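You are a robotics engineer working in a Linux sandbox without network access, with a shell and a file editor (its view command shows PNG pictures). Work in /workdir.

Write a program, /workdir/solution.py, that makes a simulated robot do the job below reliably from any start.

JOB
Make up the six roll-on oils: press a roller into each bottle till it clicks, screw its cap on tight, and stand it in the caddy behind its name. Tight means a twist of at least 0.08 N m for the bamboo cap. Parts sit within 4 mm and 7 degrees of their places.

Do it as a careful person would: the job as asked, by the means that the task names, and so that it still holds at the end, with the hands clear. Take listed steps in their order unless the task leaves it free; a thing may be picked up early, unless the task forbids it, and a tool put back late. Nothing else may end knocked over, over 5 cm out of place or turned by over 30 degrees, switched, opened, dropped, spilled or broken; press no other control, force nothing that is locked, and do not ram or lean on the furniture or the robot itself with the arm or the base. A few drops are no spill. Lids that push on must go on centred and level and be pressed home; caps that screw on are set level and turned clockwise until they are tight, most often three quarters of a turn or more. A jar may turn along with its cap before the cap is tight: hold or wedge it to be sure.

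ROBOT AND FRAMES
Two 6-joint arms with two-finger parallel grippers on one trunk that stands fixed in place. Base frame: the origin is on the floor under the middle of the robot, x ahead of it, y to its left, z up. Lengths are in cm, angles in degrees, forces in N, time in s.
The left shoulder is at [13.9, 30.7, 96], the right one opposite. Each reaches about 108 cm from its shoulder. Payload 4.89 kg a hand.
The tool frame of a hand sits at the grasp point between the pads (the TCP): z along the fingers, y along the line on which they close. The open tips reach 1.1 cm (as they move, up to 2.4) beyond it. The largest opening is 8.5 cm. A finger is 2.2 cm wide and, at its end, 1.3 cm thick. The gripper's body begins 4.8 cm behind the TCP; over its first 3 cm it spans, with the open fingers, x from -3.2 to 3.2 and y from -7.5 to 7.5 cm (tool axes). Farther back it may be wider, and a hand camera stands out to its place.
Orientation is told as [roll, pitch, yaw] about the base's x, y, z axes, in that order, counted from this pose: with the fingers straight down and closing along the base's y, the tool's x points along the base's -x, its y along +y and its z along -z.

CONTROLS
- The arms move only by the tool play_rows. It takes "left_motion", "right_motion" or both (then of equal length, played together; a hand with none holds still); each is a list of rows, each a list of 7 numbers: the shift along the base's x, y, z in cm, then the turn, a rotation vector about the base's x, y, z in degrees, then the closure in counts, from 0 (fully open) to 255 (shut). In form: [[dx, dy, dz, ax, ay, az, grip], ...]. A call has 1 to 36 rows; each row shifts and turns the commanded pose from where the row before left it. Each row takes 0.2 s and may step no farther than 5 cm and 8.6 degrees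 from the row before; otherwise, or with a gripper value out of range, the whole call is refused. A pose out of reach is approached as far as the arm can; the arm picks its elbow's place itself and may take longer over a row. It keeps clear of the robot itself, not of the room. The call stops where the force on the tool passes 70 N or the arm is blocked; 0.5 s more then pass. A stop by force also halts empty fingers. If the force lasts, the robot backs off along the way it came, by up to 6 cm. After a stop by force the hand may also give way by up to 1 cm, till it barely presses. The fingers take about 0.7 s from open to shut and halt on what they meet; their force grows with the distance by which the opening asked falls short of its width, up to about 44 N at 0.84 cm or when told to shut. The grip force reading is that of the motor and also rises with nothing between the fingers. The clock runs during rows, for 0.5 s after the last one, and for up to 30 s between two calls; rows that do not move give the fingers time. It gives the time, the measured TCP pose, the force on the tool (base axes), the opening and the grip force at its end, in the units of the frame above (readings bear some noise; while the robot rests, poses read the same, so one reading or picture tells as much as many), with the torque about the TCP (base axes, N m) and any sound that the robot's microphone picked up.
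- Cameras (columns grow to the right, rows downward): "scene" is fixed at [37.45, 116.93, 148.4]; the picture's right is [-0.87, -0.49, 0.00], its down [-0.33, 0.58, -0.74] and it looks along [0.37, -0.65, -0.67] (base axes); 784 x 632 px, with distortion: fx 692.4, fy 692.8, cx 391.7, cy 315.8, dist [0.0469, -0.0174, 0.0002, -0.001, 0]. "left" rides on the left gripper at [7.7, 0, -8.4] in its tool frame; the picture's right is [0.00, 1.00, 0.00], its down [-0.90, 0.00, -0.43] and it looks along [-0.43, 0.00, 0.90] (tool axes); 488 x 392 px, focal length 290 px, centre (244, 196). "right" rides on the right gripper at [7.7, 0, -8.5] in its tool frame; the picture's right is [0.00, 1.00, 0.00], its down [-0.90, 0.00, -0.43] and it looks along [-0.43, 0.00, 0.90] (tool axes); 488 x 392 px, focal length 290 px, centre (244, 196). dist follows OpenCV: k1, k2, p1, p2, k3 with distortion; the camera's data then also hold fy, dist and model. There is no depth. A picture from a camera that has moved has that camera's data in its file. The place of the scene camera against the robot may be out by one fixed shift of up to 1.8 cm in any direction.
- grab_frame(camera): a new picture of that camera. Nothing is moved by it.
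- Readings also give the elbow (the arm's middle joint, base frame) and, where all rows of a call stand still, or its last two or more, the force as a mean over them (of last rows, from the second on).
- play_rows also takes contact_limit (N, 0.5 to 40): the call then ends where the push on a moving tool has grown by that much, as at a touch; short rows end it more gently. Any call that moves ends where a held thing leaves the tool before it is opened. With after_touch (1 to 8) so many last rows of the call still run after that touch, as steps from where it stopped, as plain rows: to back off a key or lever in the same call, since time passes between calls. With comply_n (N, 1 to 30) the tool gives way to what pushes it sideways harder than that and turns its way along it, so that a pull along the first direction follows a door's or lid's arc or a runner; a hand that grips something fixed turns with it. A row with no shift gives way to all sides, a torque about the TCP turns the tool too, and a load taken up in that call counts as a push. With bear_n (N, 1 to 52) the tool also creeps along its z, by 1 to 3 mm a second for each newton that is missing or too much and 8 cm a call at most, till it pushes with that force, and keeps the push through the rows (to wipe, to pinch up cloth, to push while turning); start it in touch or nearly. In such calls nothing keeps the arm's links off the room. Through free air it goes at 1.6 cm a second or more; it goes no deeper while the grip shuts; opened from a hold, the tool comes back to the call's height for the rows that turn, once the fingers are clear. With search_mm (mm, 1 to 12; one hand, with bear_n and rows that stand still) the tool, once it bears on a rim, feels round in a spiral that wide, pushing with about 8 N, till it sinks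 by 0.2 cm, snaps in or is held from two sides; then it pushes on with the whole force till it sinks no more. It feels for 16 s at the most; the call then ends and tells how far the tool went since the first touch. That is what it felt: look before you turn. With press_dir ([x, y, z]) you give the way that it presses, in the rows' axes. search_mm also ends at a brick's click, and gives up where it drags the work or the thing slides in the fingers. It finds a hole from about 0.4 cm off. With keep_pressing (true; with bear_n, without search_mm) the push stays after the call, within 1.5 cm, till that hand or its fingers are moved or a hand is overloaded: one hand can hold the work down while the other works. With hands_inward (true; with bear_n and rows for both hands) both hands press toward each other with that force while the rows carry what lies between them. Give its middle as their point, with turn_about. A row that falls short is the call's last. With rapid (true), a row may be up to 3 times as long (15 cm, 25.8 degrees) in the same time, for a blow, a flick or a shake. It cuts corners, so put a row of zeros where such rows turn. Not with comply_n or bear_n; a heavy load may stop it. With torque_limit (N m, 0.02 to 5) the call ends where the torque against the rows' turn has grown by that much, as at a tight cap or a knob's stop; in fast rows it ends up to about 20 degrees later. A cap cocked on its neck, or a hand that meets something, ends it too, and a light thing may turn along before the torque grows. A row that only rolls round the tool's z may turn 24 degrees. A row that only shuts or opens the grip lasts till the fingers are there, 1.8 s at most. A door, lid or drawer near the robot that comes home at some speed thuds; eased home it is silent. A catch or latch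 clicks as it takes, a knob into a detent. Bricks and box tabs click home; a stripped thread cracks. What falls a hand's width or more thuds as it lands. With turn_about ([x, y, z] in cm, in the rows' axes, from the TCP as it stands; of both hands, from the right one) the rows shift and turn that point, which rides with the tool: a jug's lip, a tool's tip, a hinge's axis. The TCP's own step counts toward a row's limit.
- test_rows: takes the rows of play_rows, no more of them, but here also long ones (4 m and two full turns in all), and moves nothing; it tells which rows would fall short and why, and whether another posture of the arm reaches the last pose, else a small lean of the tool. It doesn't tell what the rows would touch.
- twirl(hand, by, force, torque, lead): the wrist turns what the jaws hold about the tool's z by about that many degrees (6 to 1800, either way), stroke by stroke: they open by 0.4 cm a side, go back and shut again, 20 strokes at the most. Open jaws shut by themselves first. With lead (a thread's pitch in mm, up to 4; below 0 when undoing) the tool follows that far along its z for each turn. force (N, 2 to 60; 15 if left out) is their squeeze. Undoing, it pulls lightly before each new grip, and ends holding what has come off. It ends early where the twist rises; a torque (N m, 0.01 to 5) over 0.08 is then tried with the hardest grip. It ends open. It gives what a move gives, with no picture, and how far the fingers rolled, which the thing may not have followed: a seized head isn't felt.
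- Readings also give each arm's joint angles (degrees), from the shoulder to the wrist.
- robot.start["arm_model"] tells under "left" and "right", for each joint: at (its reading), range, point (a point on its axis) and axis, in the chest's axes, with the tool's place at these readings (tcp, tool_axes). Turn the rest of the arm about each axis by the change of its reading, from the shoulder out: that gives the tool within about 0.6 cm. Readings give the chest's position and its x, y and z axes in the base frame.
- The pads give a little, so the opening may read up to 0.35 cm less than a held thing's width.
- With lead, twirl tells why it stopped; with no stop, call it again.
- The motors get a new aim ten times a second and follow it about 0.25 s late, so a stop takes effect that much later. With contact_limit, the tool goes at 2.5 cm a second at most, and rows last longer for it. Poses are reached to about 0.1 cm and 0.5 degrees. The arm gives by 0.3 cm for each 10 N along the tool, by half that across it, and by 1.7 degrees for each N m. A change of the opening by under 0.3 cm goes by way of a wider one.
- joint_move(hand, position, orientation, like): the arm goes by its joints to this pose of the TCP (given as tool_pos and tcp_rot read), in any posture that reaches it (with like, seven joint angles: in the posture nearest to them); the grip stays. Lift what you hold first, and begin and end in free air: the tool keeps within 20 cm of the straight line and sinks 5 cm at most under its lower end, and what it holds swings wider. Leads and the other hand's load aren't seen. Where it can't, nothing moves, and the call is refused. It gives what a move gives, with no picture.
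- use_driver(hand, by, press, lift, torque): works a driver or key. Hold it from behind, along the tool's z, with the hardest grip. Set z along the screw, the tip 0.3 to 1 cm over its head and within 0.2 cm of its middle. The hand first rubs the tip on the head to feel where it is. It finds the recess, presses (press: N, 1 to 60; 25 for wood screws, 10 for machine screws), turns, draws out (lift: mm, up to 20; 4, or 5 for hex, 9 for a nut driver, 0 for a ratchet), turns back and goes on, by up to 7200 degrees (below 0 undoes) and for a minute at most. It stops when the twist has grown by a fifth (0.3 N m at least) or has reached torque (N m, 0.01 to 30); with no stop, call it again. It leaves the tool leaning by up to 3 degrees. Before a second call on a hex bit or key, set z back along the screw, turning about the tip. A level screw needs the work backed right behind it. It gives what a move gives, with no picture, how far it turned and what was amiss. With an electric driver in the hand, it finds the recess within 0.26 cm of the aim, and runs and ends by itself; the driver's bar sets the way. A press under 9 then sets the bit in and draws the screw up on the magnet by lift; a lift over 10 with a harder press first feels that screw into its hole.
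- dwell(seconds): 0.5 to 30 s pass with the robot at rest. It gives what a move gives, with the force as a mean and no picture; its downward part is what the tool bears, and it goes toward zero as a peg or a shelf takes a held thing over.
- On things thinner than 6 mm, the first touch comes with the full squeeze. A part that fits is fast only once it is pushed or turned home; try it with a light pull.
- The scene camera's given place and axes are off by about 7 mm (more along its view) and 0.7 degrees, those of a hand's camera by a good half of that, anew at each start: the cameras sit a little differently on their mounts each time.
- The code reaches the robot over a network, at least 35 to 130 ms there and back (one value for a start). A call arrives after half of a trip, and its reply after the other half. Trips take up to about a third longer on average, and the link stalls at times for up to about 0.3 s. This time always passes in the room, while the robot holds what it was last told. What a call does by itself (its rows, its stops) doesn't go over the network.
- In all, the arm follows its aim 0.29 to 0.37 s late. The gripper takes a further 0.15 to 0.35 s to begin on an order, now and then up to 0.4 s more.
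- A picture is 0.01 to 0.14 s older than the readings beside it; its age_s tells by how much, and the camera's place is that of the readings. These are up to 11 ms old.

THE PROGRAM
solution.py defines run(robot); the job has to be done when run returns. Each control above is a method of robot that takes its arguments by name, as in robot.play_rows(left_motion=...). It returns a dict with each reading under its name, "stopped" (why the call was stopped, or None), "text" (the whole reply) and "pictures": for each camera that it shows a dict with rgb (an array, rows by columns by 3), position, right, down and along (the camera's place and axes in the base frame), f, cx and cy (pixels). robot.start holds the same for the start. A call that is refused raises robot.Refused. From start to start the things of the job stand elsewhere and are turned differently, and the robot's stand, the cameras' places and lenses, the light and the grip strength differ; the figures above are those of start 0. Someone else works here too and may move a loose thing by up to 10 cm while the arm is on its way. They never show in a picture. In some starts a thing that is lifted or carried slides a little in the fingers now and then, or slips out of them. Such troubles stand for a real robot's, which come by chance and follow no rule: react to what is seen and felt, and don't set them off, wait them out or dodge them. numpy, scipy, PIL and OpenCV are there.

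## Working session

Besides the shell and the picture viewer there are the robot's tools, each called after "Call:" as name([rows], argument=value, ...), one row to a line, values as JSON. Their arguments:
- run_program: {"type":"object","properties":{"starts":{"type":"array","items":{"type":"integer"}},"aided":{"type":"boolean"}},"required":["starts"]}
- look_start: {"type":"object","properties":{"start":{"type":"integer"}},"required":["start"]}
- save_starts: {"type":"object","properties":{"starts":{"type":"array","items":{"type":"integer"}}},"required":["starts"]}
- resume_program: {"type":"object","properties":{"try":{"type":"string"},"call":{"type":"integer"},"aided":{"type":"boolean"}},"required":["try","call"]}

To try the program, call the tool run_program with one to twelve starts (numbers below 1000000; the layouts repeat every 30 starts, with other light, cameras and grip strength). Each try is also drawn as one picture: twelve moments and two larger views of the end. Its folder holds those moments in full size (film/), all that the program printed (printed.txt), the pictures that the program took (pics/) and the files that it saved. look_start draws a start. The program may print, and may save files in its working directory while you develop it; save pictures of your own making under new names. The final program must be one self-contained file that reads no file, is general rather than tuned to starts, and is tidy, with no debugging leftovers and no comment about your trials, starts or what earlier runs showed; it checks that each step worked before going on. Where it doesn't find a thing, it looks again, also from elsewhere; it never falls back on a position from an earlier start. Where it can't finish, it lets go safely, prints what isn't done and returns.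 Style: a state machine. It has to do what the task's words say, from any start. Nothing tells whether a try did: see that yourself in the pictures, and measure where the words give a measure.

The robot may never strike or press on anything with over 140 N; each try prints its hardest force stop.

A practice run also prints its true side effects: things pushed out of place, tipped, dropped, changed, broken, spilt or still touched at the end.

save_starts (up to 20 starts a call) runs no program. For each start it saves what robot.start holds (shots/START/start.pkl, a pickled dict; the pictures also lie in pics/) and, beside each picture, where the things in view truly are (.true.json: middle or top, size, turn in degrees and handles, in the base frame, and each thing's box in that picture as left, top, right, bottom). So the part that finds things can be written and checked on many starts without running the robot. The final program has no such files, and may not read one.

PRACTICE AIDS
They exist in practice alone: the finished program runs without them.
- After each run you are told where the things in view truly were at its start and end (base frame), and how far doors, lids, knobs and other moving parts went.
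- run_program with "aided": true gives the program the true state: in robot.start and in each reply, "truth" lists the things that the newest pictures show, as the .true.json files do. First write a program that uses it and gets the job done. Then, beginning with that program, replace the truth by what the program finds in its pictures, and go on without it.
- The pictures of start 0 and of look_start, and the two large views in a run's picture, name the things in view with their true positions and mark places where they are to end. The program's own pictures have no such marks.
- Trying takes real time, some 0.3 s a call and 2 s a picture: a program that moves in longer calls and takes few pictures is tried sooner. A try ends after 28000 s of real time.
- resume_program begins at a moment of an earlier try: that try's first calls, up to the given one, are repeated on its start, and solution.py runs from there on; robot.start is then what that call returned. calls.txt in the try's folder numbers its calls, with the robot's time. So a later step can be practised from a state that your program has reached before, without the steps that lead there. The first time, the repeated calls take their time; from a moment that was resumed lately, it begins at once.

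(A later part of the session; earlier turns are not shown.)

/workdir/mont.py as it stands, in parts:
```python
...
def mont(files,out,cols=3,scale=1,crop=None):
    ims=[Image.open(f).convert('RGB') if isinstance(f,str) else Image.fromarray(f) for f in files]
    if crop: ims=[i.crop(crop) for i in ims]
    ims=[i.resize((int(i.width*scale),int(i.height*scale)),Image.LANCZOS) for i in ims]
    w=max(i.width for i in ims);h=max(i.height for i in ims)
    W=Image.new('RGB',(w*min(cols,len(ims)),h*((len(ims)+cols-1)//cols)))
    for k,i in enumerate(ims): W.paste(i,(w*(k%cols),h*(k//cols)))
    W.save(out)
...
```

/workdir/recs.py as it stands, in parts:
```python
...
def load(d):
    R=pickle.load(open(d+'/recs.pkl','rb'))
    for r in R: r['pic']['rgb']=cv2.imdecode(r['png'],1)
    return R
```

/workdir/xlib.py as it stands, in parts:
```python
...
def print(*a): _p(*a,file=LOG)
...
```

```bash
cd /workdir && ls && cat xlib.py && cat kin.py && cat cal.py && cat geo.py && cat recs.py mont.py
```

```text
cal.py
cal2.py
e1.py
e2.py
e3.py
e4.py
e5.py
e6.py
e7.py
e8.py
geo.py
kin.py
mont.py
pics
recs.py
rel.py
runs
shots
solution.py
start0
tr.py
v
xlib.py
import numpy as np, pickle, time
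from scipy.spatial.transform import Rotation as Rot
np.set_printoptions(precision=2,suppress=True,linewidth=150)
R0=np.diag([-1.,1,-1])
def rpy(r,p,y): return Rot.from_euler('xyz',[r,p,y],degrees=True).as_matrix()@R0
def to_rpy(R): return Rot.from_matrix(R@R0.T).as_euler('xyz',degrees=True)
def rot(ax,deg): return Rot.from_rotvec(np.asarray(ax,float)*np.radians(deg)).as_matrix()
X,Y,Z=np.eye(3)
LOG=open('log.txt','w',buffering=1)
_p=print
def print(*a): _p(*a,file=LOG)
class H:
    def __init__(s,robot):
        s.r=robot; s.last=robot.start; s.grip={'left':0,'right':0}
        for h in s.grip:
            if s.last[h+'_gripper_force']>3: s.grip[h]=255
            else: s.grip[h]=int(np.clip(255*(1-s.last[h+'_gripper_width']/8.5),0,255))
        s.truth=robot.start.get('truth')
    def pose(s,h): return np.array(s.last[h+'_tool_pos']),rpy(*s.last[h+'_tcp_rot'])
    def take(s,r,h='left',tag=''):
        if h+'_tool_pos' in r: s.last=r
        if r.get('truth'): s.truth=r['truth']
        L=s.last
        extra=[l for l in r['text'].split('\n') if not l.startswith(('left_','right_','chest','clock','left joints','right joints'))]
        print(tag,'t',L['clock'],h,L[h+'_tool_pos'],L[h+'_tcp_rot'],'F',L[h+'_ft_force'],'T',L[h+'_wrist_torque'],'w',L[h+'_gripper_width'],L[h+'_gripper_force'],[e[:130] for e in extra if not e.startswith('truth')])
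        return r
    def move(s,h,p=None,R=None,grip=None,step=3.,n=None,tag='',hold=0,**kw):
        p0,Ra=s.pose(h)
        p=p0 if p is None else np.array(p,float); R=Ra if R is None else R
        if grip is not None: s.grip[h]=int(grip)
        rv=Rot.from_matrix(R@Ra.T).as_rotvec(degrees=True)
        n=n or int(max(1,np.ceil(np.linalg.norm(p-p0)/step),np.ceil(np.linalg.norm(rv)/8)))
        rows=[list(np.r_[(p-p0)/n,rv/n])+[s.grip[h]]]*n+[[0]*6+[s.grip[h]]]*hold
        while rows:
            r=s.take(s.r.play_rows(**{h+'_motion':rows[:36]},**kw),h,tag); rows=rows[36:]
        return r
    def rows(s,h,rows,tag='',**kw):
        rows=[list(map(float,r))+([s.grip[h]] if len(r)==6 else []) for r in rows]; s.grip[h]=int(rows[-1][6])
        return s.take(s.r.play_rows(**{h+'_motion':rows},**kw),h,tag)
    def jaw(s,h,g,tag='jaw'): return s.rows(h,[[0]*6+[g]],tag)
    def snap(s,c,name=None):
        r=s.r.grab_frame(camera=c)
        if r.get('truth'): s.truth=r['truth']
        if name: pickle.dump(dict(pic=r['pictures'][c],last={k:v for k,v in s.last.items() if k!='pictures'},truth=r.get('truth')),open(name+'.pkl','wb'))
        return r['pictures'][c]
    def near(s,name,p):
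        c=[t for t in s.truth if name in t['name']]
        return min(c,key=lambda t:np.linalg.norm(np.array(t['centre'][:2])-np.array(p[:2]))) if c else None
    def show(s,name,p):
        t=s.near(name,p); print('   TRUE',t and (t['name'][:6],t['centre'],t['yaw'],t['tilt'],t['foot_top_z']))
def cnt(w): return int(np.clip(round(255*(1-w/8.5)),0,255))
def goto(h,hand,p,R=None,**kw):
    h.move(hand,p,R,**kw); return h.move(hand,p,R,n=1,tag=' fix')
def sgo(h,hand,p,R=None):
    h.move(hand,p,R,hold=1)
    for i in range(3):
        e=np.array(p)-h.pose(hand)[0]
        if np.abs(e).max()<.04: break
        h.rows(hand,[list(e)+[0,0,0]]+[[0]*6],' fix')
import numpy as np, pickle
from scipy.spatial.transform import Rotation as Rot
R0=np.diag([-1.,1,-1])
def rpy(r,p,y): return Rot.from_euler('xyz',[r,p,y],degrees=True).as_matrix()@R0
def rot(ax,deg): return Rot.from_rotvec(np.asarray(ax,float)*np.radians(deg)).as_matrix()
class Arm:
    def __init__(s,m,chest):
        s.idx=[i for i,a in enumerate(m['axis']) if np.linalg.norm(a)>.5]
        s.at=np.array(m['at'])[s.idx]; s.rng=np.array(m['range'])[s.idx]
        s.pt=np.array(m['point'])[s.idx]+chest; s.ax=np.array(m['axis'])[s.idx]
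        s.ax/=np.linalg.norm(s.ax,axis=1)[:,None]
        s.tcp=np.array(m['tcp'])+chest; s.R=np.array(m['tool_axes']).T
    def fk(s,q):
        R=np.eye(3);t=np.zeros(3);P=[];A=[]
        for i in range(6):
            P.append(R@s.pt[i]+t);A.append(R@s.ax[i])
            Ri=rot(s.ax[i],q[i]-s.at[i]); t=t+R@(s.pt[i]-Ri@s.pt[i]); R=R@Ri
        return R@s.tcp+t,R@s.R,np.array(P),np.array(A)
    def ik(s,p,R,q0=None,n=60):
        q=np.array(s.at if q0 is None else q0,float)
        for _ in range(n):
            p1,R1,P,A=s.fk(q)
            e=np.r_[p-p1,20*Rot.from_matrix(R@R1.T).as_rotvec()]
            if np.linalg.norm(e)<.01: return q
            J=np.vstack([np.cross(A,p1-P).T,20*A.T])
            d=np.degrees(np.linalg.solve(J.T@J+.5*np.eye(6),J.T@e))
            q=np.clip(q+d*min(1,25/np.abs(d).max()),s.rng[:,0],s.rng[:,1])
        return None
if __name__=='__main__':
    d=pickle.load(open('shots/0/start.pkl','rb'))
    L=Arm(d['arm_model']['left'],np.array([0,0,96.]));Rr=Arm(d['arm_model']['right'],np.array([0,0,96.]))
    np.set_printoptions(precision=1,suppress=True,linewidth=150)
    for p in [(70,20,76),(85,10,76),(91,27,76),(96,50,83),(98,50,83),(98,50,93),(99,35,83),(100,66,83),(100.5,61.5,76),(91.8,97.5,76),(83,97,76),(65,96,76)]:
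        az=np.degrees(np.arctan2(p[1]-42,p[0]-6))
        for t in range(0,60,3):
            R=rot([0,0,1],az)@rot([0,1,0],-t)@R0
            q=L.ik(np.array(p),R)
            if q is not None: print(p,'r',round(np.hypot(p[0]-6,p[1]-42),1),'tilt',t,q);break
    print('right vise')
    for p in [(66,12,77.5),(66,25,77.5),(66,35,77.5),(66,45,77.5)]:
      for az in (0,30,45,60,90):
        for flip in (0,180):
          R=rot([0,0,1],az)@rot([0,1,0],-80)@R0@rot([0,0,1],flip)
          sols=[]
          rs=np.random.RandomState(0)
          for k in range(25):
            q=Rr.ik(np.array(p),R,Rr.at if k==0 else rs.uniform(Rr.rng[:,0],Rr.rng[:,1]),40)
            if q is not None and not any(np.abs(q-z).max()<2 for z in sols): sols.append(q)
          if flip==180: print(p,az,flip,sols)
import numpy as np, cv2, recs, time, sys
from scipy.optimize import least_squares
from scipy.spatial.transform import Rotation as Rot
np.set_printoptions(precision=2,suppress=True,linewidth=150)
def frame(p):
    A=np.array([p['right'],p['down'],p['along']]).T
    u,_,v=np.linalg.svd(A); return np.array(p['position'],float),u@v
def calibrate(pics,verbose=False):
    sift=cv2.SIFT_create(contrastThreshold=.02)
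    F=[]
    for p in pics:
        g=cv2.cvtColor(p['rgb'],cv2.COLOR_RGB2GRAY)
        m=np.full(g.shape,255,np.uint8); m[235:,:160]=0; m[235:,328:]=0; m[370:]=0
        k,d=sift.detectAndCompute(g,m)
        uv=np.array([x.pt for x in k])+OFF
        F.append((np.c_[(uv-[p['cx'],p['cy']])/p['f'],np.ones(len(uv))],d))
    fr=[frame(p) for p in pics]; C=np.array([f[0] for f in fr]); R=np.array([f[1] for f in fr])
    I,J,A,B=[],[],[],[]
    bf=cv2.BFMatcher()
    for i in range(len(pics)):
        for j in range(i):
            for m,n in bf.knnMatch(F[i][1],F[j][1],k=2):
                if m.distance<.75*n.distance:
                    I.append(i);J.append(j);A.append(F[i][0][m.queryIdx]);B.append(F[j][0][m.trainIdx])
    I,J,A,B=map(np.array,(I,J,A,B))
    def res(x,pts=False):
        Rc=R@Rot.from_rotvec(x[3:6]/57.3).as_matrix(); Cc=C+R@x[:3]
        a=np.einsum('nij,nj->ni',Rc[I],A); b=np.einsum('nij,nj->ni',Rc[J],B); t=Cc[J]-Cc[I]
        na=np.einsum('nij,ni->nj',Rc[I],np.cross(t,b)); nb=np.einsum('nij,ni->nj',Rc[J],np.cross(t,a))
        e=(a*np.cross(t,b)).sum(1)/np.sqrt((na[:,:2]**2+nb[:,:2]**2).sum(1))*290
        if pts:
            n=np.cross(a,b); s=(np.cross(t,b)*n).sum(1)/(n*n).sum(1); return e,Cc[I]+s[:,None]*a,s
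        return e
    x=np.zeros(6)
    e,P,s=res(x,True); keep=(np.abs(e)<12)&(s>8)&(s<150)
    I,J,A,B=I[keep],J[keep],A[keep],B[keep]
    for sc in (3,1,.4):
        r=least_squares(lambda x:np.r_[res(x),x*.5],x,loss='cauchy',f_scale=sc); x=r.x
    e,P,s=res(x,True); ok=np.abs(e)<1
    if verbose: print(len(e),ok.sum(),'med',np.median(np.abs(e)).round(2),x,'sd',np.sqrt(np.diag(np.linalg.inv(r.jac.T@r.jac)))*.3)
    return x,P[ok]
OFF=0.25
if __name__=='__main__':
  for OFF in (0.25,):
    for s in range(1,7):
        R=recs.load(f'runs/007_start{s}')
        t=time.time()
        x,P=calibrate([r['pic'] for r in R[:10]],True)
        x2,_=calibrate([r['pic'] for r in R if r['tag'].startswith(('over'))]+[r['pic'] for r in R[:10]],True)
        c=[t for t in R[1]['truth'] if 'caddy' in t['name']][0]
        m=(np.abs(P[:,0]-c['centre'][0])<5)&(np.abs(P[:,1]-c['centre'][1])<12)&(np.abs(P[:,2]-77.2)<1)
        print('   caddy z',np.median(P[m,2]).round(2),m.sum(),round(time.time()-t,1))
from cal import *
import mont, pickle, os
def cam(p,x):
    C,R=frame(p); return C+R@x[:3],R@Rot.from_rotvec(x[3:6]/57.3).as_matrix()
def proj(p,x,P):
    C,R=cam(p,x); Q=(P-C)@R
    return Q[...,:2]/Q[...,2:]*p['f']+[p['cx']-.5,p['cy']-.5]
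def ortho(p,x,c,yaw,z,L,W,res):
    u=np.array([np.cos(np.radians(yaw)),np.sin(np.radians(yaw)),0]); v=np.array([-u[1],u[0],0])
    a,b=np.meshgrid(np.arange(-L,L+1e-6,res),np.arange(W,-W-1e-6,-res))
    P=np.array([c[0],c[1],z])+a[...,None]*u+b[...,None]*v
    uv=proj(p,x,P).astype(np.float32)
    return cv2.remap(p['rgb'],uv[...,0],uv[...,1],cv2.INTER_CUBIC)
def getcal(d):
    R=recs.load(d); f=d+'/cal.npy'
    if not os.path.exists(f): np.save(f,calibrate([r['pic'] for r in R if r['tag'].startswith(('over','survey'))])[0])
    return R,np.load(f)
if __name__=='__main__':
    out=[]
    for s in (3,6):
        R,x=getcal(f'runs/007_start{s}')
        c=[t for t in R[1]['truth'] if 'caddy' in t['name']][0]
        im=ortho(R[5]['pic'],x,c['centre'],c['yaw'],77.2,19,5,.025)
        im=(255*(im/255.)**.6).astype(np.uint8)
        for k in range(-19,20): im[:12 if k%5 else 30,int((k+19)*40)]=255
        for k in range(-5,6): im[min(400,int((5-k)*40)),:12 if k else 30]=255
        out.append(im)
    mont.mont(out,'v/a.png',1)
    for s in range(1,7):
        R,x=getcal(f'runs/007_start{s}')
        _,P=calibrate([r['pic'] for r in R[:10]])
        m=(P[:,0]>100)&(P[:,0]<125)&(P[:,2]>75)&(P[:,1]>20); Q=P[m]
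        for _ in range(5):
            A=np.c_[Q[:,1]-50,Q[:,2]-74,np.ones(len(Q))]; co=np.linalg.lstsq(A,Q[:,0],rcond=None)[0]; e=np.abs(A@co-Q[:,0]); Q=Q[e<max(.3,np.percentile(e,75))]
        m=(P[:,0]<85)&(P[:,1]>68)&(P[:,1]<90)&(P[:,2]>74.5)&(P[:,2]<77)
        print(s,'card x=',co,len(Q),Q[:,1].min(),Q[:,1].max(),'board z',np.sort(P[m,2])[::3])
import pickle,cv2,numpy as np,glob
def load(d):
    R=pickle.load(open(d+'/recs.pkl','rb'))
    for r in R: r['pic']['rgb']=cv2.imdecode(r['png'],1)
    return R
import sys
from PIL import Image
def mont(files,out,cols=3,scale=1,crop=None):
    ims=[Image.open(f).convert('RGB') if isinstance(f,str) else Image.fromarray(f) for f in files]
    if crop: ims=[i.crop(crop) for i in ims]
    ims=[i.resize((int(i.width*scale),int(i.height*scale)),Image.LANCZOS) for i in ims]
    w=max(i.width for i in ims);h=max(i.height for i in ims)
    W=Image.new('RGB',(w*min(cols,len(ims)),h*((len(ims)+cols-1)//cols)))
    for k,i in enumerate(ims): W.paste(i,(w*(k%cols),h*(k//cols)))
    W.save(out)
if __name__=='__main__':
    mont(sys.argv[4:],sys.argv[1],int(sys.argv[2]),float(sys.argv[3]))
```

```bash
cd /workdir && cat e8.py && ls runs && cat e7.py
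```

```text
import cv2, json
class H2(H):
    def __init__(s,robot):
        super().__init__(robot); s.cmd={h:s.pose(h) for h in ('left','right')}; s.recs=[]
    def go(s,h,p,R=None,grip=None,step=4.,hold=0,tag='',**kw):
        p0,Ra=s.cmd[h]; p=np.array(p,float); R=Ra if R is None else R
        if grip is not None: s.grip[h]=int(grip)
        rv=Rot.from_matrix(R@Ra.T).as_rotvec(degrees=True)
        n=int(max(1,np.ceil(np.linalg.norm(p-p0)/step),np.ceil(np.linalg.norm(rv)/8.4)))
        rows=[list(np.r_[(p-p0)/n,rv/n])+[s.grip[h]]]*n+[[0]*6+[s.grip[h]]]*hold
        r=s.take(s.r.play_rows(**{h+'_motion':rows},**kw),h,tag)
        s.cmd[h]=(p,R)
        if r['stopped'] or 'out of reach' in r['text']: s.cmd[h]=s.pose(h)
        else: print('     err',hold,s.pose(h)[0]-p)
        return r
    def shot(s,c,tag):
        r=s.r.grab_frame(camera=c); s.truth=r['truth']; p=r['pictures'][c]
        s.recs.append(dict(tag=tag,cam=c,pic={k:v for k,v in p.items() if k!='rgb'},png=cv2.imencode('.png',p['rgb'])[1],read={k:v for k,v in r.items() if k not in('pictures','truth','text')},last={k:v for k,v in s.last.items() if k not in('pictures','truth','text')},truth=r['truth']))
def run(robot):
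    h=H2(robot); t0=time.time()
    T0=robot.start['truth']
    try:
        for i,(p,yaw,tilt) in enumerate([((72,20,104),0,0),((72,42,104),0,0),((72,64,104),0,0),((72,86,104),0,0),((86,80,98),0,10),((88,56,98),0,10),((88,30,98),0,10),((84,42,98),70,0),((84,60,98),-70,0),((78,50,100),0,-15)]):
            h.go('left',p,rot(Z,yaw)@rot(Y,-tilt)@R0,hold=2); h.shot('left','survey')
        C=np.array([t['centre'] for t in T0 if 'caddy' not in t['name']])
        todo=[]
        for kind,n in (('roller',2),('cap',2),('bottle',2)):
            c=[t for t in T0 if kind in t['name'] and np.hypot(t['centre'][0]-6,t['centre'][1]-42)<88 and abs(t['centre'][2]-76.1)>.2 and (t['centre'][0]<81 or abs(t['centre'][1]-50)>24)]
            c.sort(key=lambda t:-np.sort(np.linalg.norm(C[:,:2]-t['centre'][:2],axis=1))[1])
            todo+=[(kind,t,i) for i,t in enumerate(c[:n])]
        spots=[(68,104),(77,106),(68,112),(76,99),(68,96),(72,116)]
        rs=np.random.RandomState(int(C[0,0]*10))
        for (kind,t,i),spot in zip(todo,spots):
            p=np.array(t['centre']); z={'bottle':80.7,'cap':77.7,'roller':77.4}[kind]
            d=C[:,:2]-p[:2]; d=d[np.argsort(np.linalg.norm(d,axis=1))[1]]
            yaw=(np.degrees(np.arctan2(d[1],d[0]))+90)%180-90; R=rot(Z,yaw)@R0
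            print('=====',t['name'],p)
            h.go('left',[p[0],p[1],91],R,grip=cnt(4.2 if kind!='roller' else 3.2))
            h.go('left',[p[0],p[1],86],R,hold=1); h.shot('left','over '+kind)
            t2=h.near(t['name'],p); print('MOVED' if np.linalg.norm(np.array(t2['centre'])-p)>.2 else 'same',t2['centre']); p=np.array(t2['centre'])
            h.go('left',[p[0],p[1],86],R)
            h.go('left',[p[0],p[1],z],R,hold=2); h.shot('left','around '+kind)
            h.jaw('left',255)
            def rel(tag):
                h.shot('left',tag+' '+kind); q,Rq=h.pose('left'); u=min([x for x in h.truth if t['name']==x['name']] or [t],key=lambda x:np.linalg.norm(np.array(x['centre'])-q))
                print('REL',kind,tag,Rq.T@(np.array(u['centre'])-q),u['tilt'],u['centre'],h.last['left_gripper_width'])
            rel('gripped')
            h.go('left',[p[0],p[1],91],R); rel('lifted')
            if h.last['left_gripper_width']>.5:
                h.go('left',[spot[0],spot[1],91],rot(Z,30)@R0); rel('carried')
            else: spot=p; print('REL lost')
            if h.last['left_gripper_width']>.5:
                if i: h.go('left',[spot[0],spot[1],z+3],rot(Z,rs.uniform(-20,80))@rot(Y,-rs.uniform(35,55))@R0)
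                else: h.go('left',[spot[0],spot[1],z+8.5])
                h.jaw('left',cnt(4.2))
            h.go('left',[spot[0],spot[1],92],rot(Z,30)@R0,grip=cnt(4.2),hold=2); h.shot('left','fallen '+kind)
            u=h.near(t['name'],spot); print('FELL',kind,i,np.array(u['centre'][:2])-spot[:2],u['centre'][2],u['tilt'],u['yaw'],u['size'],u['foot_top_z'])
            h.go('left',[spot[0],spot[1],88],rot(Z,-40)@R0,hold=2); h.shot('left','fallen '+kind)
            h.go('left',[spot[0],spot[1],91])
    finally:
        pickle.dump(h.recs,open('recs.pkl','wb'))
002_start0
003_start0
004_start0
005_start0
006_start0
007_start1
007_start2
007_start3
007_start4
007_start5
007_start6
008_start0
009_start10
009_start11
009_start12
009_start13
009_start14
009_start15
009_start16
009_start7
009_start8
009_start9
def run(robot):
    h=H(robot)
    b=np.array([64.03,21.03]); Rl=rot(Z,30)@R0
    ux=-Rl[:2,0]; uy=Rl[:2,1]
    for d in (0.15*ux,-.15*ux,.25*ux,-.25*ux,.15*uy,.25*uy,-.25*uy,.4*ux):
        sgo(h,'left',[*(b+d),85.2],Rl)
        r=h.rows('left',[[0,0,-.2,0,0,0]]*5+[[0]*6]*2,'RES %s'%d); h.show('roller',b)
        if 'snap' in r['text']: return
        h.rows('left',[[0,0,.5,0,0,0]]*2,'u')
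    sgo(h,'left',[*(b+d),85.2],Rl)
    h.rows('left',[[0,0,-.2,0,0,0]]*7,'RES touch',contact_limit=2)
    h.rows('left',[[0]*6]*3,'RES search',bear_n=10,search_mm=5); h.show('roller',b); h.show('blue',b)
    h.jaw('left',cnt(3))
    h.move('left',[64,21,90])
    h.move('left',[72.9,29.1,90],Rl,grip=cnt(4),hold=2)
    sgo(h,'left',[72.9,29.1,77.6],Rl)
    h.jaw('left',255)
    h.move('left',[72.9,29.1,90],Rl)
    h.move('left',[64,21,90],Rl); h.snap('right'); h.show('cap',b); h.show('blue',b)
    for d in (0*ux,0.15*ux,-.15*ux,.3*ux,-.3*ux,.3*uy,-.3*uy,.5*ux):
        sgo(h,'left',[*(b+d),86.8],Rl)
        h.rows('left',[[0,0,-.3,0,0,0]]*8+[[0]*6]*2,'RES %s'%d); h.show('cap',b)
        h.rows('left',[[0,0,.8,0,0,0]]*3,'u')
    sgo(h,'left',[*(b),86.8],Rl)
    sgo(h,'left',[*(b),86.8],rot(Z,160)@R0)
    h.rows('left',[[0,0,-.3,0,0,0]]*7,'d')
    h.rows('left',[[0]*6]*3,'RES bear',bear_n=4); h.show('cap',b)
    for k in range(3):
        h.rows('left',[[0,0,0,0,0,-22]]*15,'RES turn',bear_n=4,torque_limit=.15); h.show('cap',b); h.show('blue',b)
        if h.last['stopped']: break
        h.jaw('left',cnt(3.6))
        h.rows('left',[[0,0,0,0,0,22]]*15,'RES back'); h.show('cap',b)
        h.jaw('left',255)
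    h.rows('left',[[0]*6]*3,'RES end')
    h.jaw('left',cnt(3.6))
    sgo(h,'left',[*b,84.0],R0)
    h.jaw('left',255); h.jaw('right',cnt(4.6))
    h.rows('left',[[0,0,3,0,0,0]]*3,'up')
    c=np.array([91.2,49.1]); u=np.array([np.cos(np.radians(-76)),np.sin(np.radians(-76))]); v=np.array([-u[1],u[0]])
    p=c+u*8.4+v*1.2; print('RES hole',p)
    h.move('left',[*p,93],R0); h.snap('left')
    ux,uy=np.eye(2)
    for d in (0*ux,0.12*ux,-.12*ux,.24*ux,-.24*ux,.12*uy,-.12*uy,.24*uy,-.24*uy,0*ux):
        sgo(h,'left',[*(p+d),87.6],R0); h.show('blue',p)
        h.rows('left',[[0,0,-.3,0,0,0]]*5,'RES %s'%d,contact_limit=4); h.show('blue',p)
        h.move('left',[*(p+d),87.6])
    h.rows('left',[[0,0,-.4,0,0,0]]*12,'RES in',contact_limit=6); h.show('blue',p)
    h.jaw('left',cnt(3.6)); h.show('blue',p); h.show('caddy',p)
```

View /workdir/start0/pics/000_scene.png

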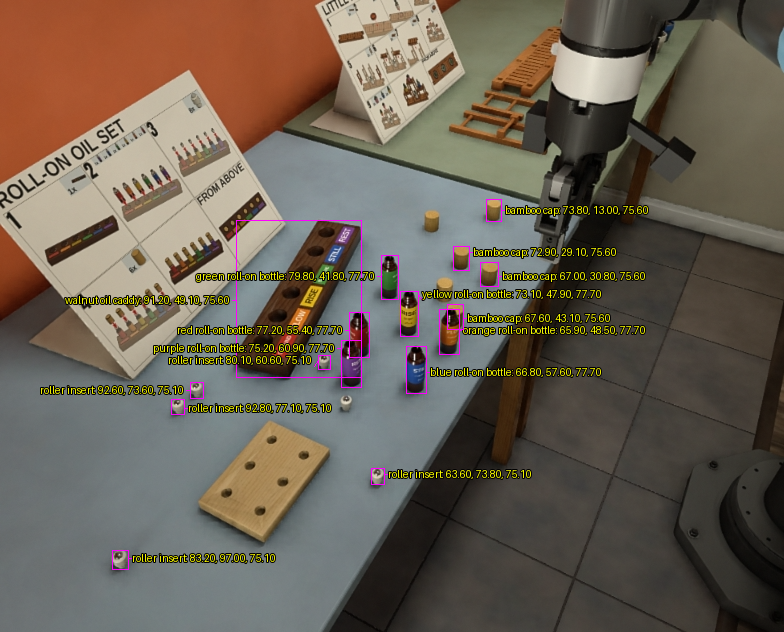

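```bash
cd /workdir && python -c "
import recs,mont
R=recs.load('runs/009_start8')
mont.mont([r['pic']['rgb'] for r in R[:10]],'v/a.png',4,1)
print([ (i,r['tag']) for i,r in enumerate(R)])
import json
print(json.dumps(R[1]['truth'][:3]))
print(R[1]['pic'].keys(), R[1]['last'].keys())
"
```

```text
[(0, 'survey'), (1, 'survey'), (2, 'survey'), (3, 'survey'), (4, 'survey'), (5, 'survey'), (6, 'survey'), (7, 'survey'), (8, 'survey'), (9, 'survey'), (10, 'over roller'), (11, 'around roller'), (12, 'gripped roller'), (13, 'lifted roller'), (14, 'carried roller'), (15, 'fallen roller'), (16, 'fallen roller'), (17, 'over roller'), (18, 'around roller'), (19, 'gripped roller'), (20, 'lifted roller'), (21, 'carried roller'), (22, 'fallen roller'), (23, 'fallen roller'), (24, 'over cap'), (25, 'around cap'), (26, 'gripped cap'), (27, 'lifted cap'), (28, 'carried cap'), (29, 'fallen cap'), (30, 'fallen cap'), (31, 'over cap'), (32, 'around cap'), (33, 'gripped cap'), (34, 'lifted cap'), (35, 'carried cap'), (36, 'fallen cap'), (37, 'fallen cap'), (38, 'over bottle'), (39, 'around bottle'), (40, 'gripped bottle'), (41, 'lifted bottle'), (42, 'carried bottle'), (43, 'fallen bottle'), (44, 'fallen bottle'), (45, 'over bottle'), (46, 'around bottle'), (47, 'gripped bottle'), (48, 'lifted bottle'), (49, 'carried bottle'), (50, 'fallen bottle'), (51, 'fallen bottle')]
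[{"name": "walnut oil caddy", "centre": [91.6, 51.0, 75.6], "size": [35.0, 8.0, 3.2], "yaw": -92.0, "tilt": 0, "foot_top_z": [74.0, 77.2]}, {"name": "red roll-on bottle", "centre": [77.6, 47.9, 77.7], "size": [2.6, 2.6, 7.4], "yaw": 98.0, "tilt": 0, "foot_top_z": [74.0, 81.4]}, {"name": "orange roll-on bottle", "centre": [73.5, 61.1, 77.7], "size": [2.6, 2.6, 7.4], "yaw": -126.0, "tilt": 0, "foot_top_z": [74.0, 81.4]}]
dict_keys(['position', 'right', 'down', 'along', 'f', 'cx', 'cy', 'age_s', 'rgb']) dict_keys(['stopped', 'clock', 'left_tool_pos', 'left_tcp_rot', 'left_ft_force', 'left_mean force', 'left_wrist_torque', 'left_gripper_width', 'left_gripper_force', 'left_joint angles', 'left_elbow', 'right_tool_pos', 'right_tcp_rot', 'right_ft_force', 'right_mean force', 'right_wrist_torque', 'right_gripper_width', 'right_gripper_force', 'right_joint angles', 'right_elbow', "left joints allow a turn about the tool's z of", 'chest position', 'chest axes'])
```

View /workdir/v/a.png

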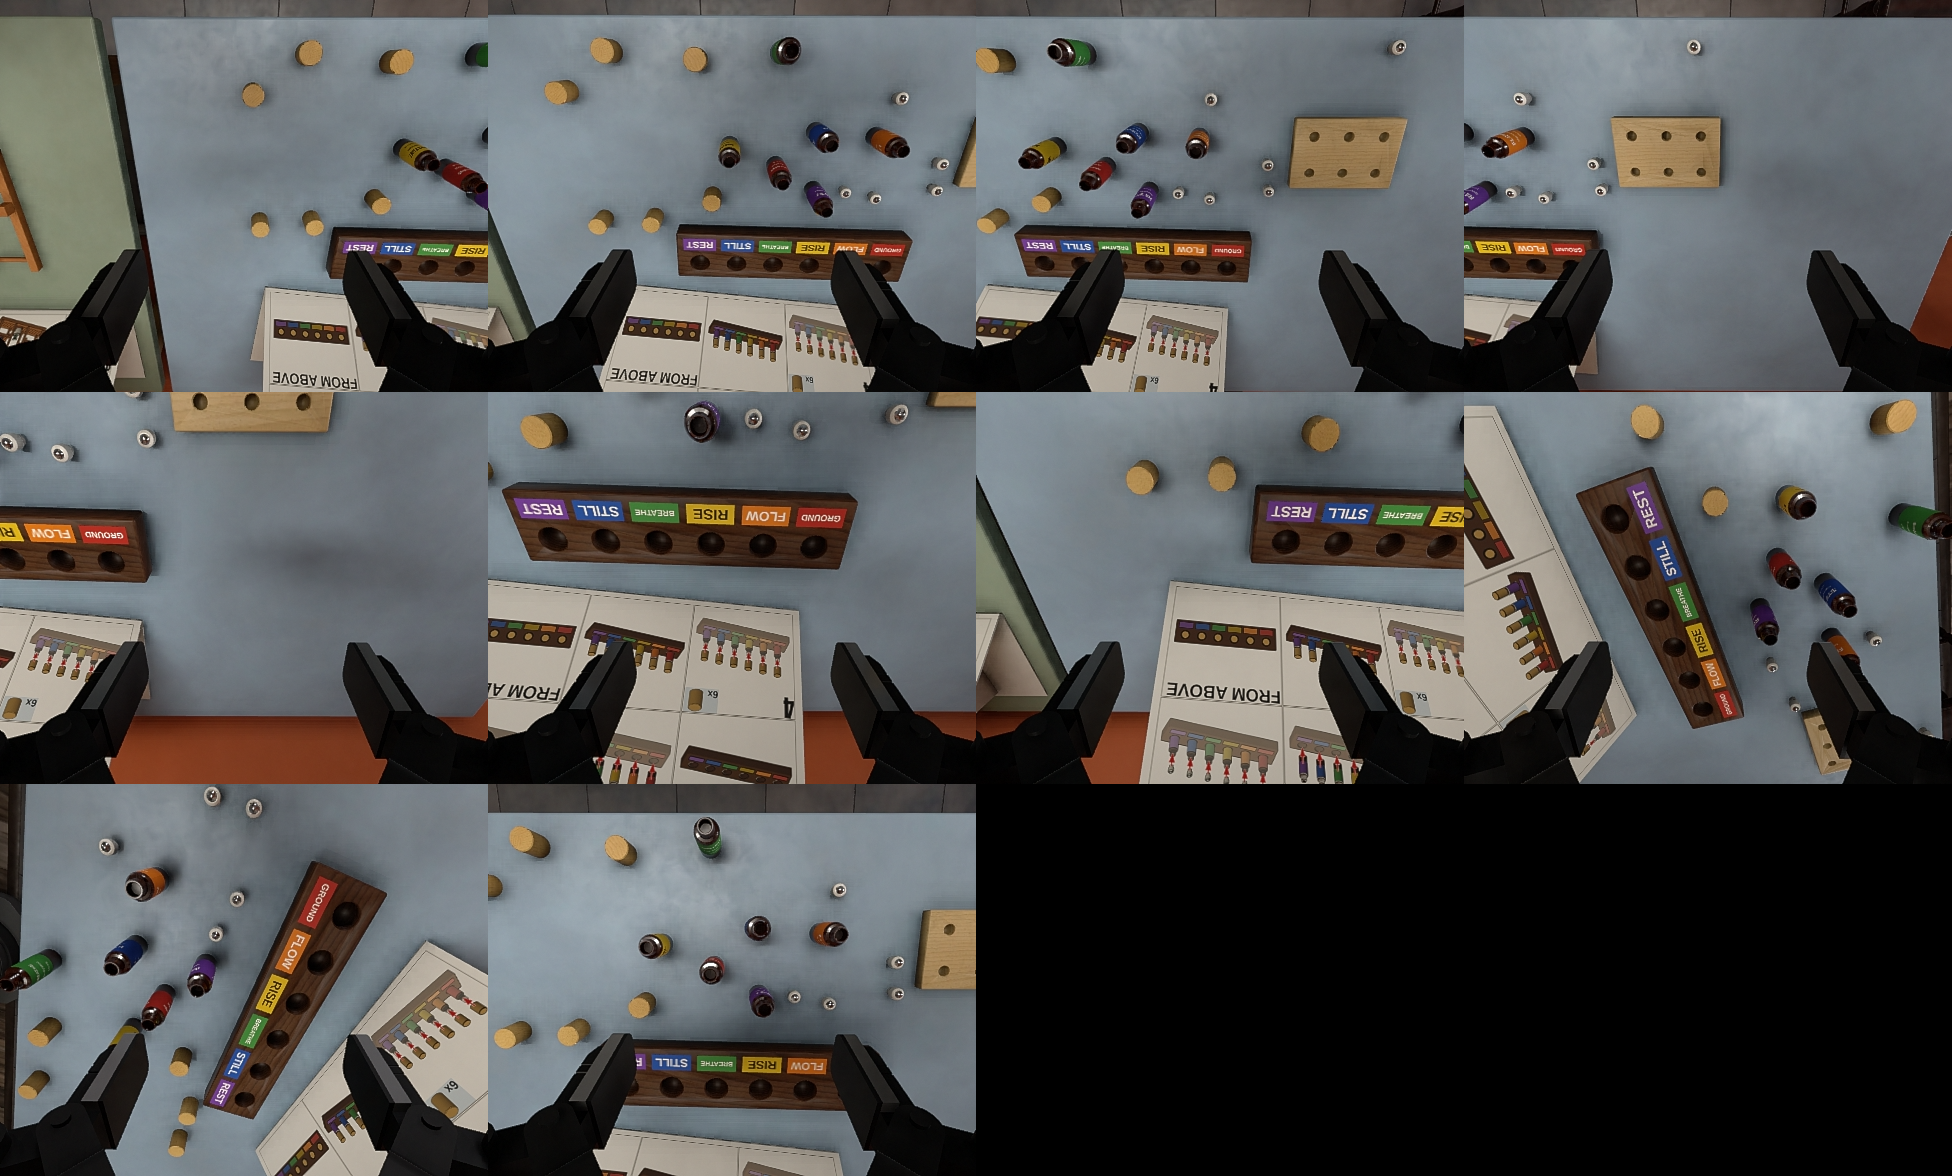

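```bash
cd /workdir && python -c "
import recs,mont,pickle,numpy as np,glob
R=recs.load('runs/009_start8')
mont.mont([R[i]['pic']['rgb'] for i in (10,11,14,15,22,24,28,29,36,38,42,50)],'v/a.png',4,1)
for s in range(20):
    d=pickle.load(open(f'shots/{s}/start.pkl','rb'))
    print(s,d['left_tool_pos'],d['left_tcp_rot'],d['right_tool_pos'],d['right_tcp_rot'],d['chest position'])
print(glob.glob('runs/008_start0/pics/*'),glob.glob('runs/004_start0/pics/*'))
"
```

```text
0 [50.64, 56.8, 106.25] [0.0, 0.0, 0.0] [56.04, 0.95, 101.92] [0.0, -0.1, 0.0] [-0.01, 0.01, 96.0]
1 [52.64, 54.34, 103.42] [0.0, 0.0, 0.0] [47.3, 3.54, 107.42] [0.0, 0.0, 0.0] [0.01, 0.01, 96.0]
2 [54.0, 54.2, 107.7] [0.0, 0.0, 0.0] [56.0, 2.9, 102.32] [0.0, -0.1, 0.0] [-0.01, -0.01, 95.99]
3 [41.81, 51.28, 103.35] [0.0, 0.0, 0.0] [47.21, 4.41, 98.88] [0.0, 0.0, 0.0] [0.01, 0.01, 95.99]
4 [51.87, 55.65, 106.28] [0.0, 0.0, 0.0] [55.81, 5.31, 106.14] [0.0, -0.1, 0.0] [-0.01, -0.0, 96.0]
5 [43.66, 52.04, 103.76] [0.0, 0.0, 0.0] [56.03, -2.04, 102.69] [0.0, 0.0, 0.0] [0.01, 0.02, 96.0]
6 [51.63, 50.91, 107.61] [0.0, 0.0, 0.0] [56.04, 0.94, 100.07] [0.0, -0.1, 0.0] [-0.01, 0.01, 95.99]
7 [52.38, 53.41, 104.73] [0.0, 0.0, 0.0] [46.9, 6.93, 106.94] [0.0, 0.0, 0.0] [0.01, 0.01, 95.99]
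8 [44.71, 44.64, 101.04] [0.0, 0.0, 0.0] [55.98, -1.72, 109.55] [0.1, 0.0, 0.0] [-0.01, -0.01, 96.01]
9 [39.93, 50.56, 108.59] [0.0, 0.0, 0.0] [46.78, 7.77, 107.29] [0.0, 0.0, 0.0] [0.02, 0.01, 96.01]
10 [46.76, 62.27, 103.94] [0.0, 0.0, 0.0] [55.9, 4.4, 102.43] [0.0, -0.1, 0.0] [-0.01, 0.01, 96.0]
11 [30.27, 72.61, 101.0] [0.0, 0.0, 0.0] [56.01, -1.15, 108.06] [0.1, 0.0, 0.0] [0.01, -0.0, 95.99]
12 [46.66, 49.23, 103.99] [0.0, 0.0, 0.0] [47.3, 3.42, 107.77] [0.0, 0.0, 0.0] [0.0, -0.02, 95.99]
13 [45.44, 46.95, 98.72] [0.0, 0.0, 0.0] [55.98, 3.24, 101.66] [0.0, -0.1, 0.0] [0.01, 0.01, 96.01]
14 [48.15, 51.82, 99.1] [0.0, 0.0, 0.0] [56.0, 2.65, 103.28] [0.0, -0.1, 0.0] [-0.0, -0.01, 95.99]
15 [40.78, 46.59, 99.31] [0.0, 0.0, 0.0] [55.91, 3.57, 105.96] [0.1, 0.0, 0.0] [0.0, -0.01, 96.0]
16 [38.53, 47.86, 103.66] [0.0, 0.0, 0.0] [56.0, -2.91, 102.57] [0.0, 0.0, 0.0] [0.02, 0.0, 96.0]
17 [45.29, 51.55, 101.28] [0.0, 0.0, 0.0] [55.82, -4.93, 104.75] [0.1, 0.0, 0.0] [-0.01, 0.01, 96.0]
18 [37.54, 47.32, 109.27] [0.0, -0.1, 0.0] [56.02, -0.47, 109.34] [0.1, 0.0, 0.0] [0.01, 0.01, 95.98]
19 [30.83, 72.6, 99.44] [0.0, 0.0, 0.0] [56.02, 0.95, 107.85] [0.1, 0.0, 0.0] [0.0, 0.01, 96.01]
['runs/008_start0/pics/052_scene.json', 'runs/008_start0/pics/121_right.json', 'runs/008_start0/pics/203_left.json', 'runs/008_start0/pics/121_right.png', 'runs/008_start0/pics/052_scene.png', 'runs/008_start0/pics/203_left.png'] ['runs/004_start0/pics/088_left.png', 'runs/004_start0/pics/093_right.json', 'runs/004_start0/pics/083_right.json', 'runs/004_start0/pics/058_right.png', 'runs/004_start0/pics/051_scene.json', 'runs/004_start0/pics/080_right.json', 'runs/004_start0/pics/058_right.json', 'runs/004_start0/pics/063_right.png', 'runs/004_start0/pics/088_left.json', 'runs/004_start0/pics/051_scene.png',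 'runs/004_start0/pics/080_right.png', 'runs/004_start0/pics/063_right.json', 'runs/004_start0/pics/093_right.png', 'runs/004_start0/pics/077_right.png', 'runs/004_start0/pics/067_right.png', 'runs/004_start0/pics/077_right.json', 'runs/004_start0/pics/072_right.json', 'runs/004_start0/pics/094_left.png', 'runs/004_start0/pics/083_right.png', 'runs/004_start0/pics/067_right.json', 'runs/004_start0/pics/072_right.png', 'runs/004_start0/pics/094_left.json']
```

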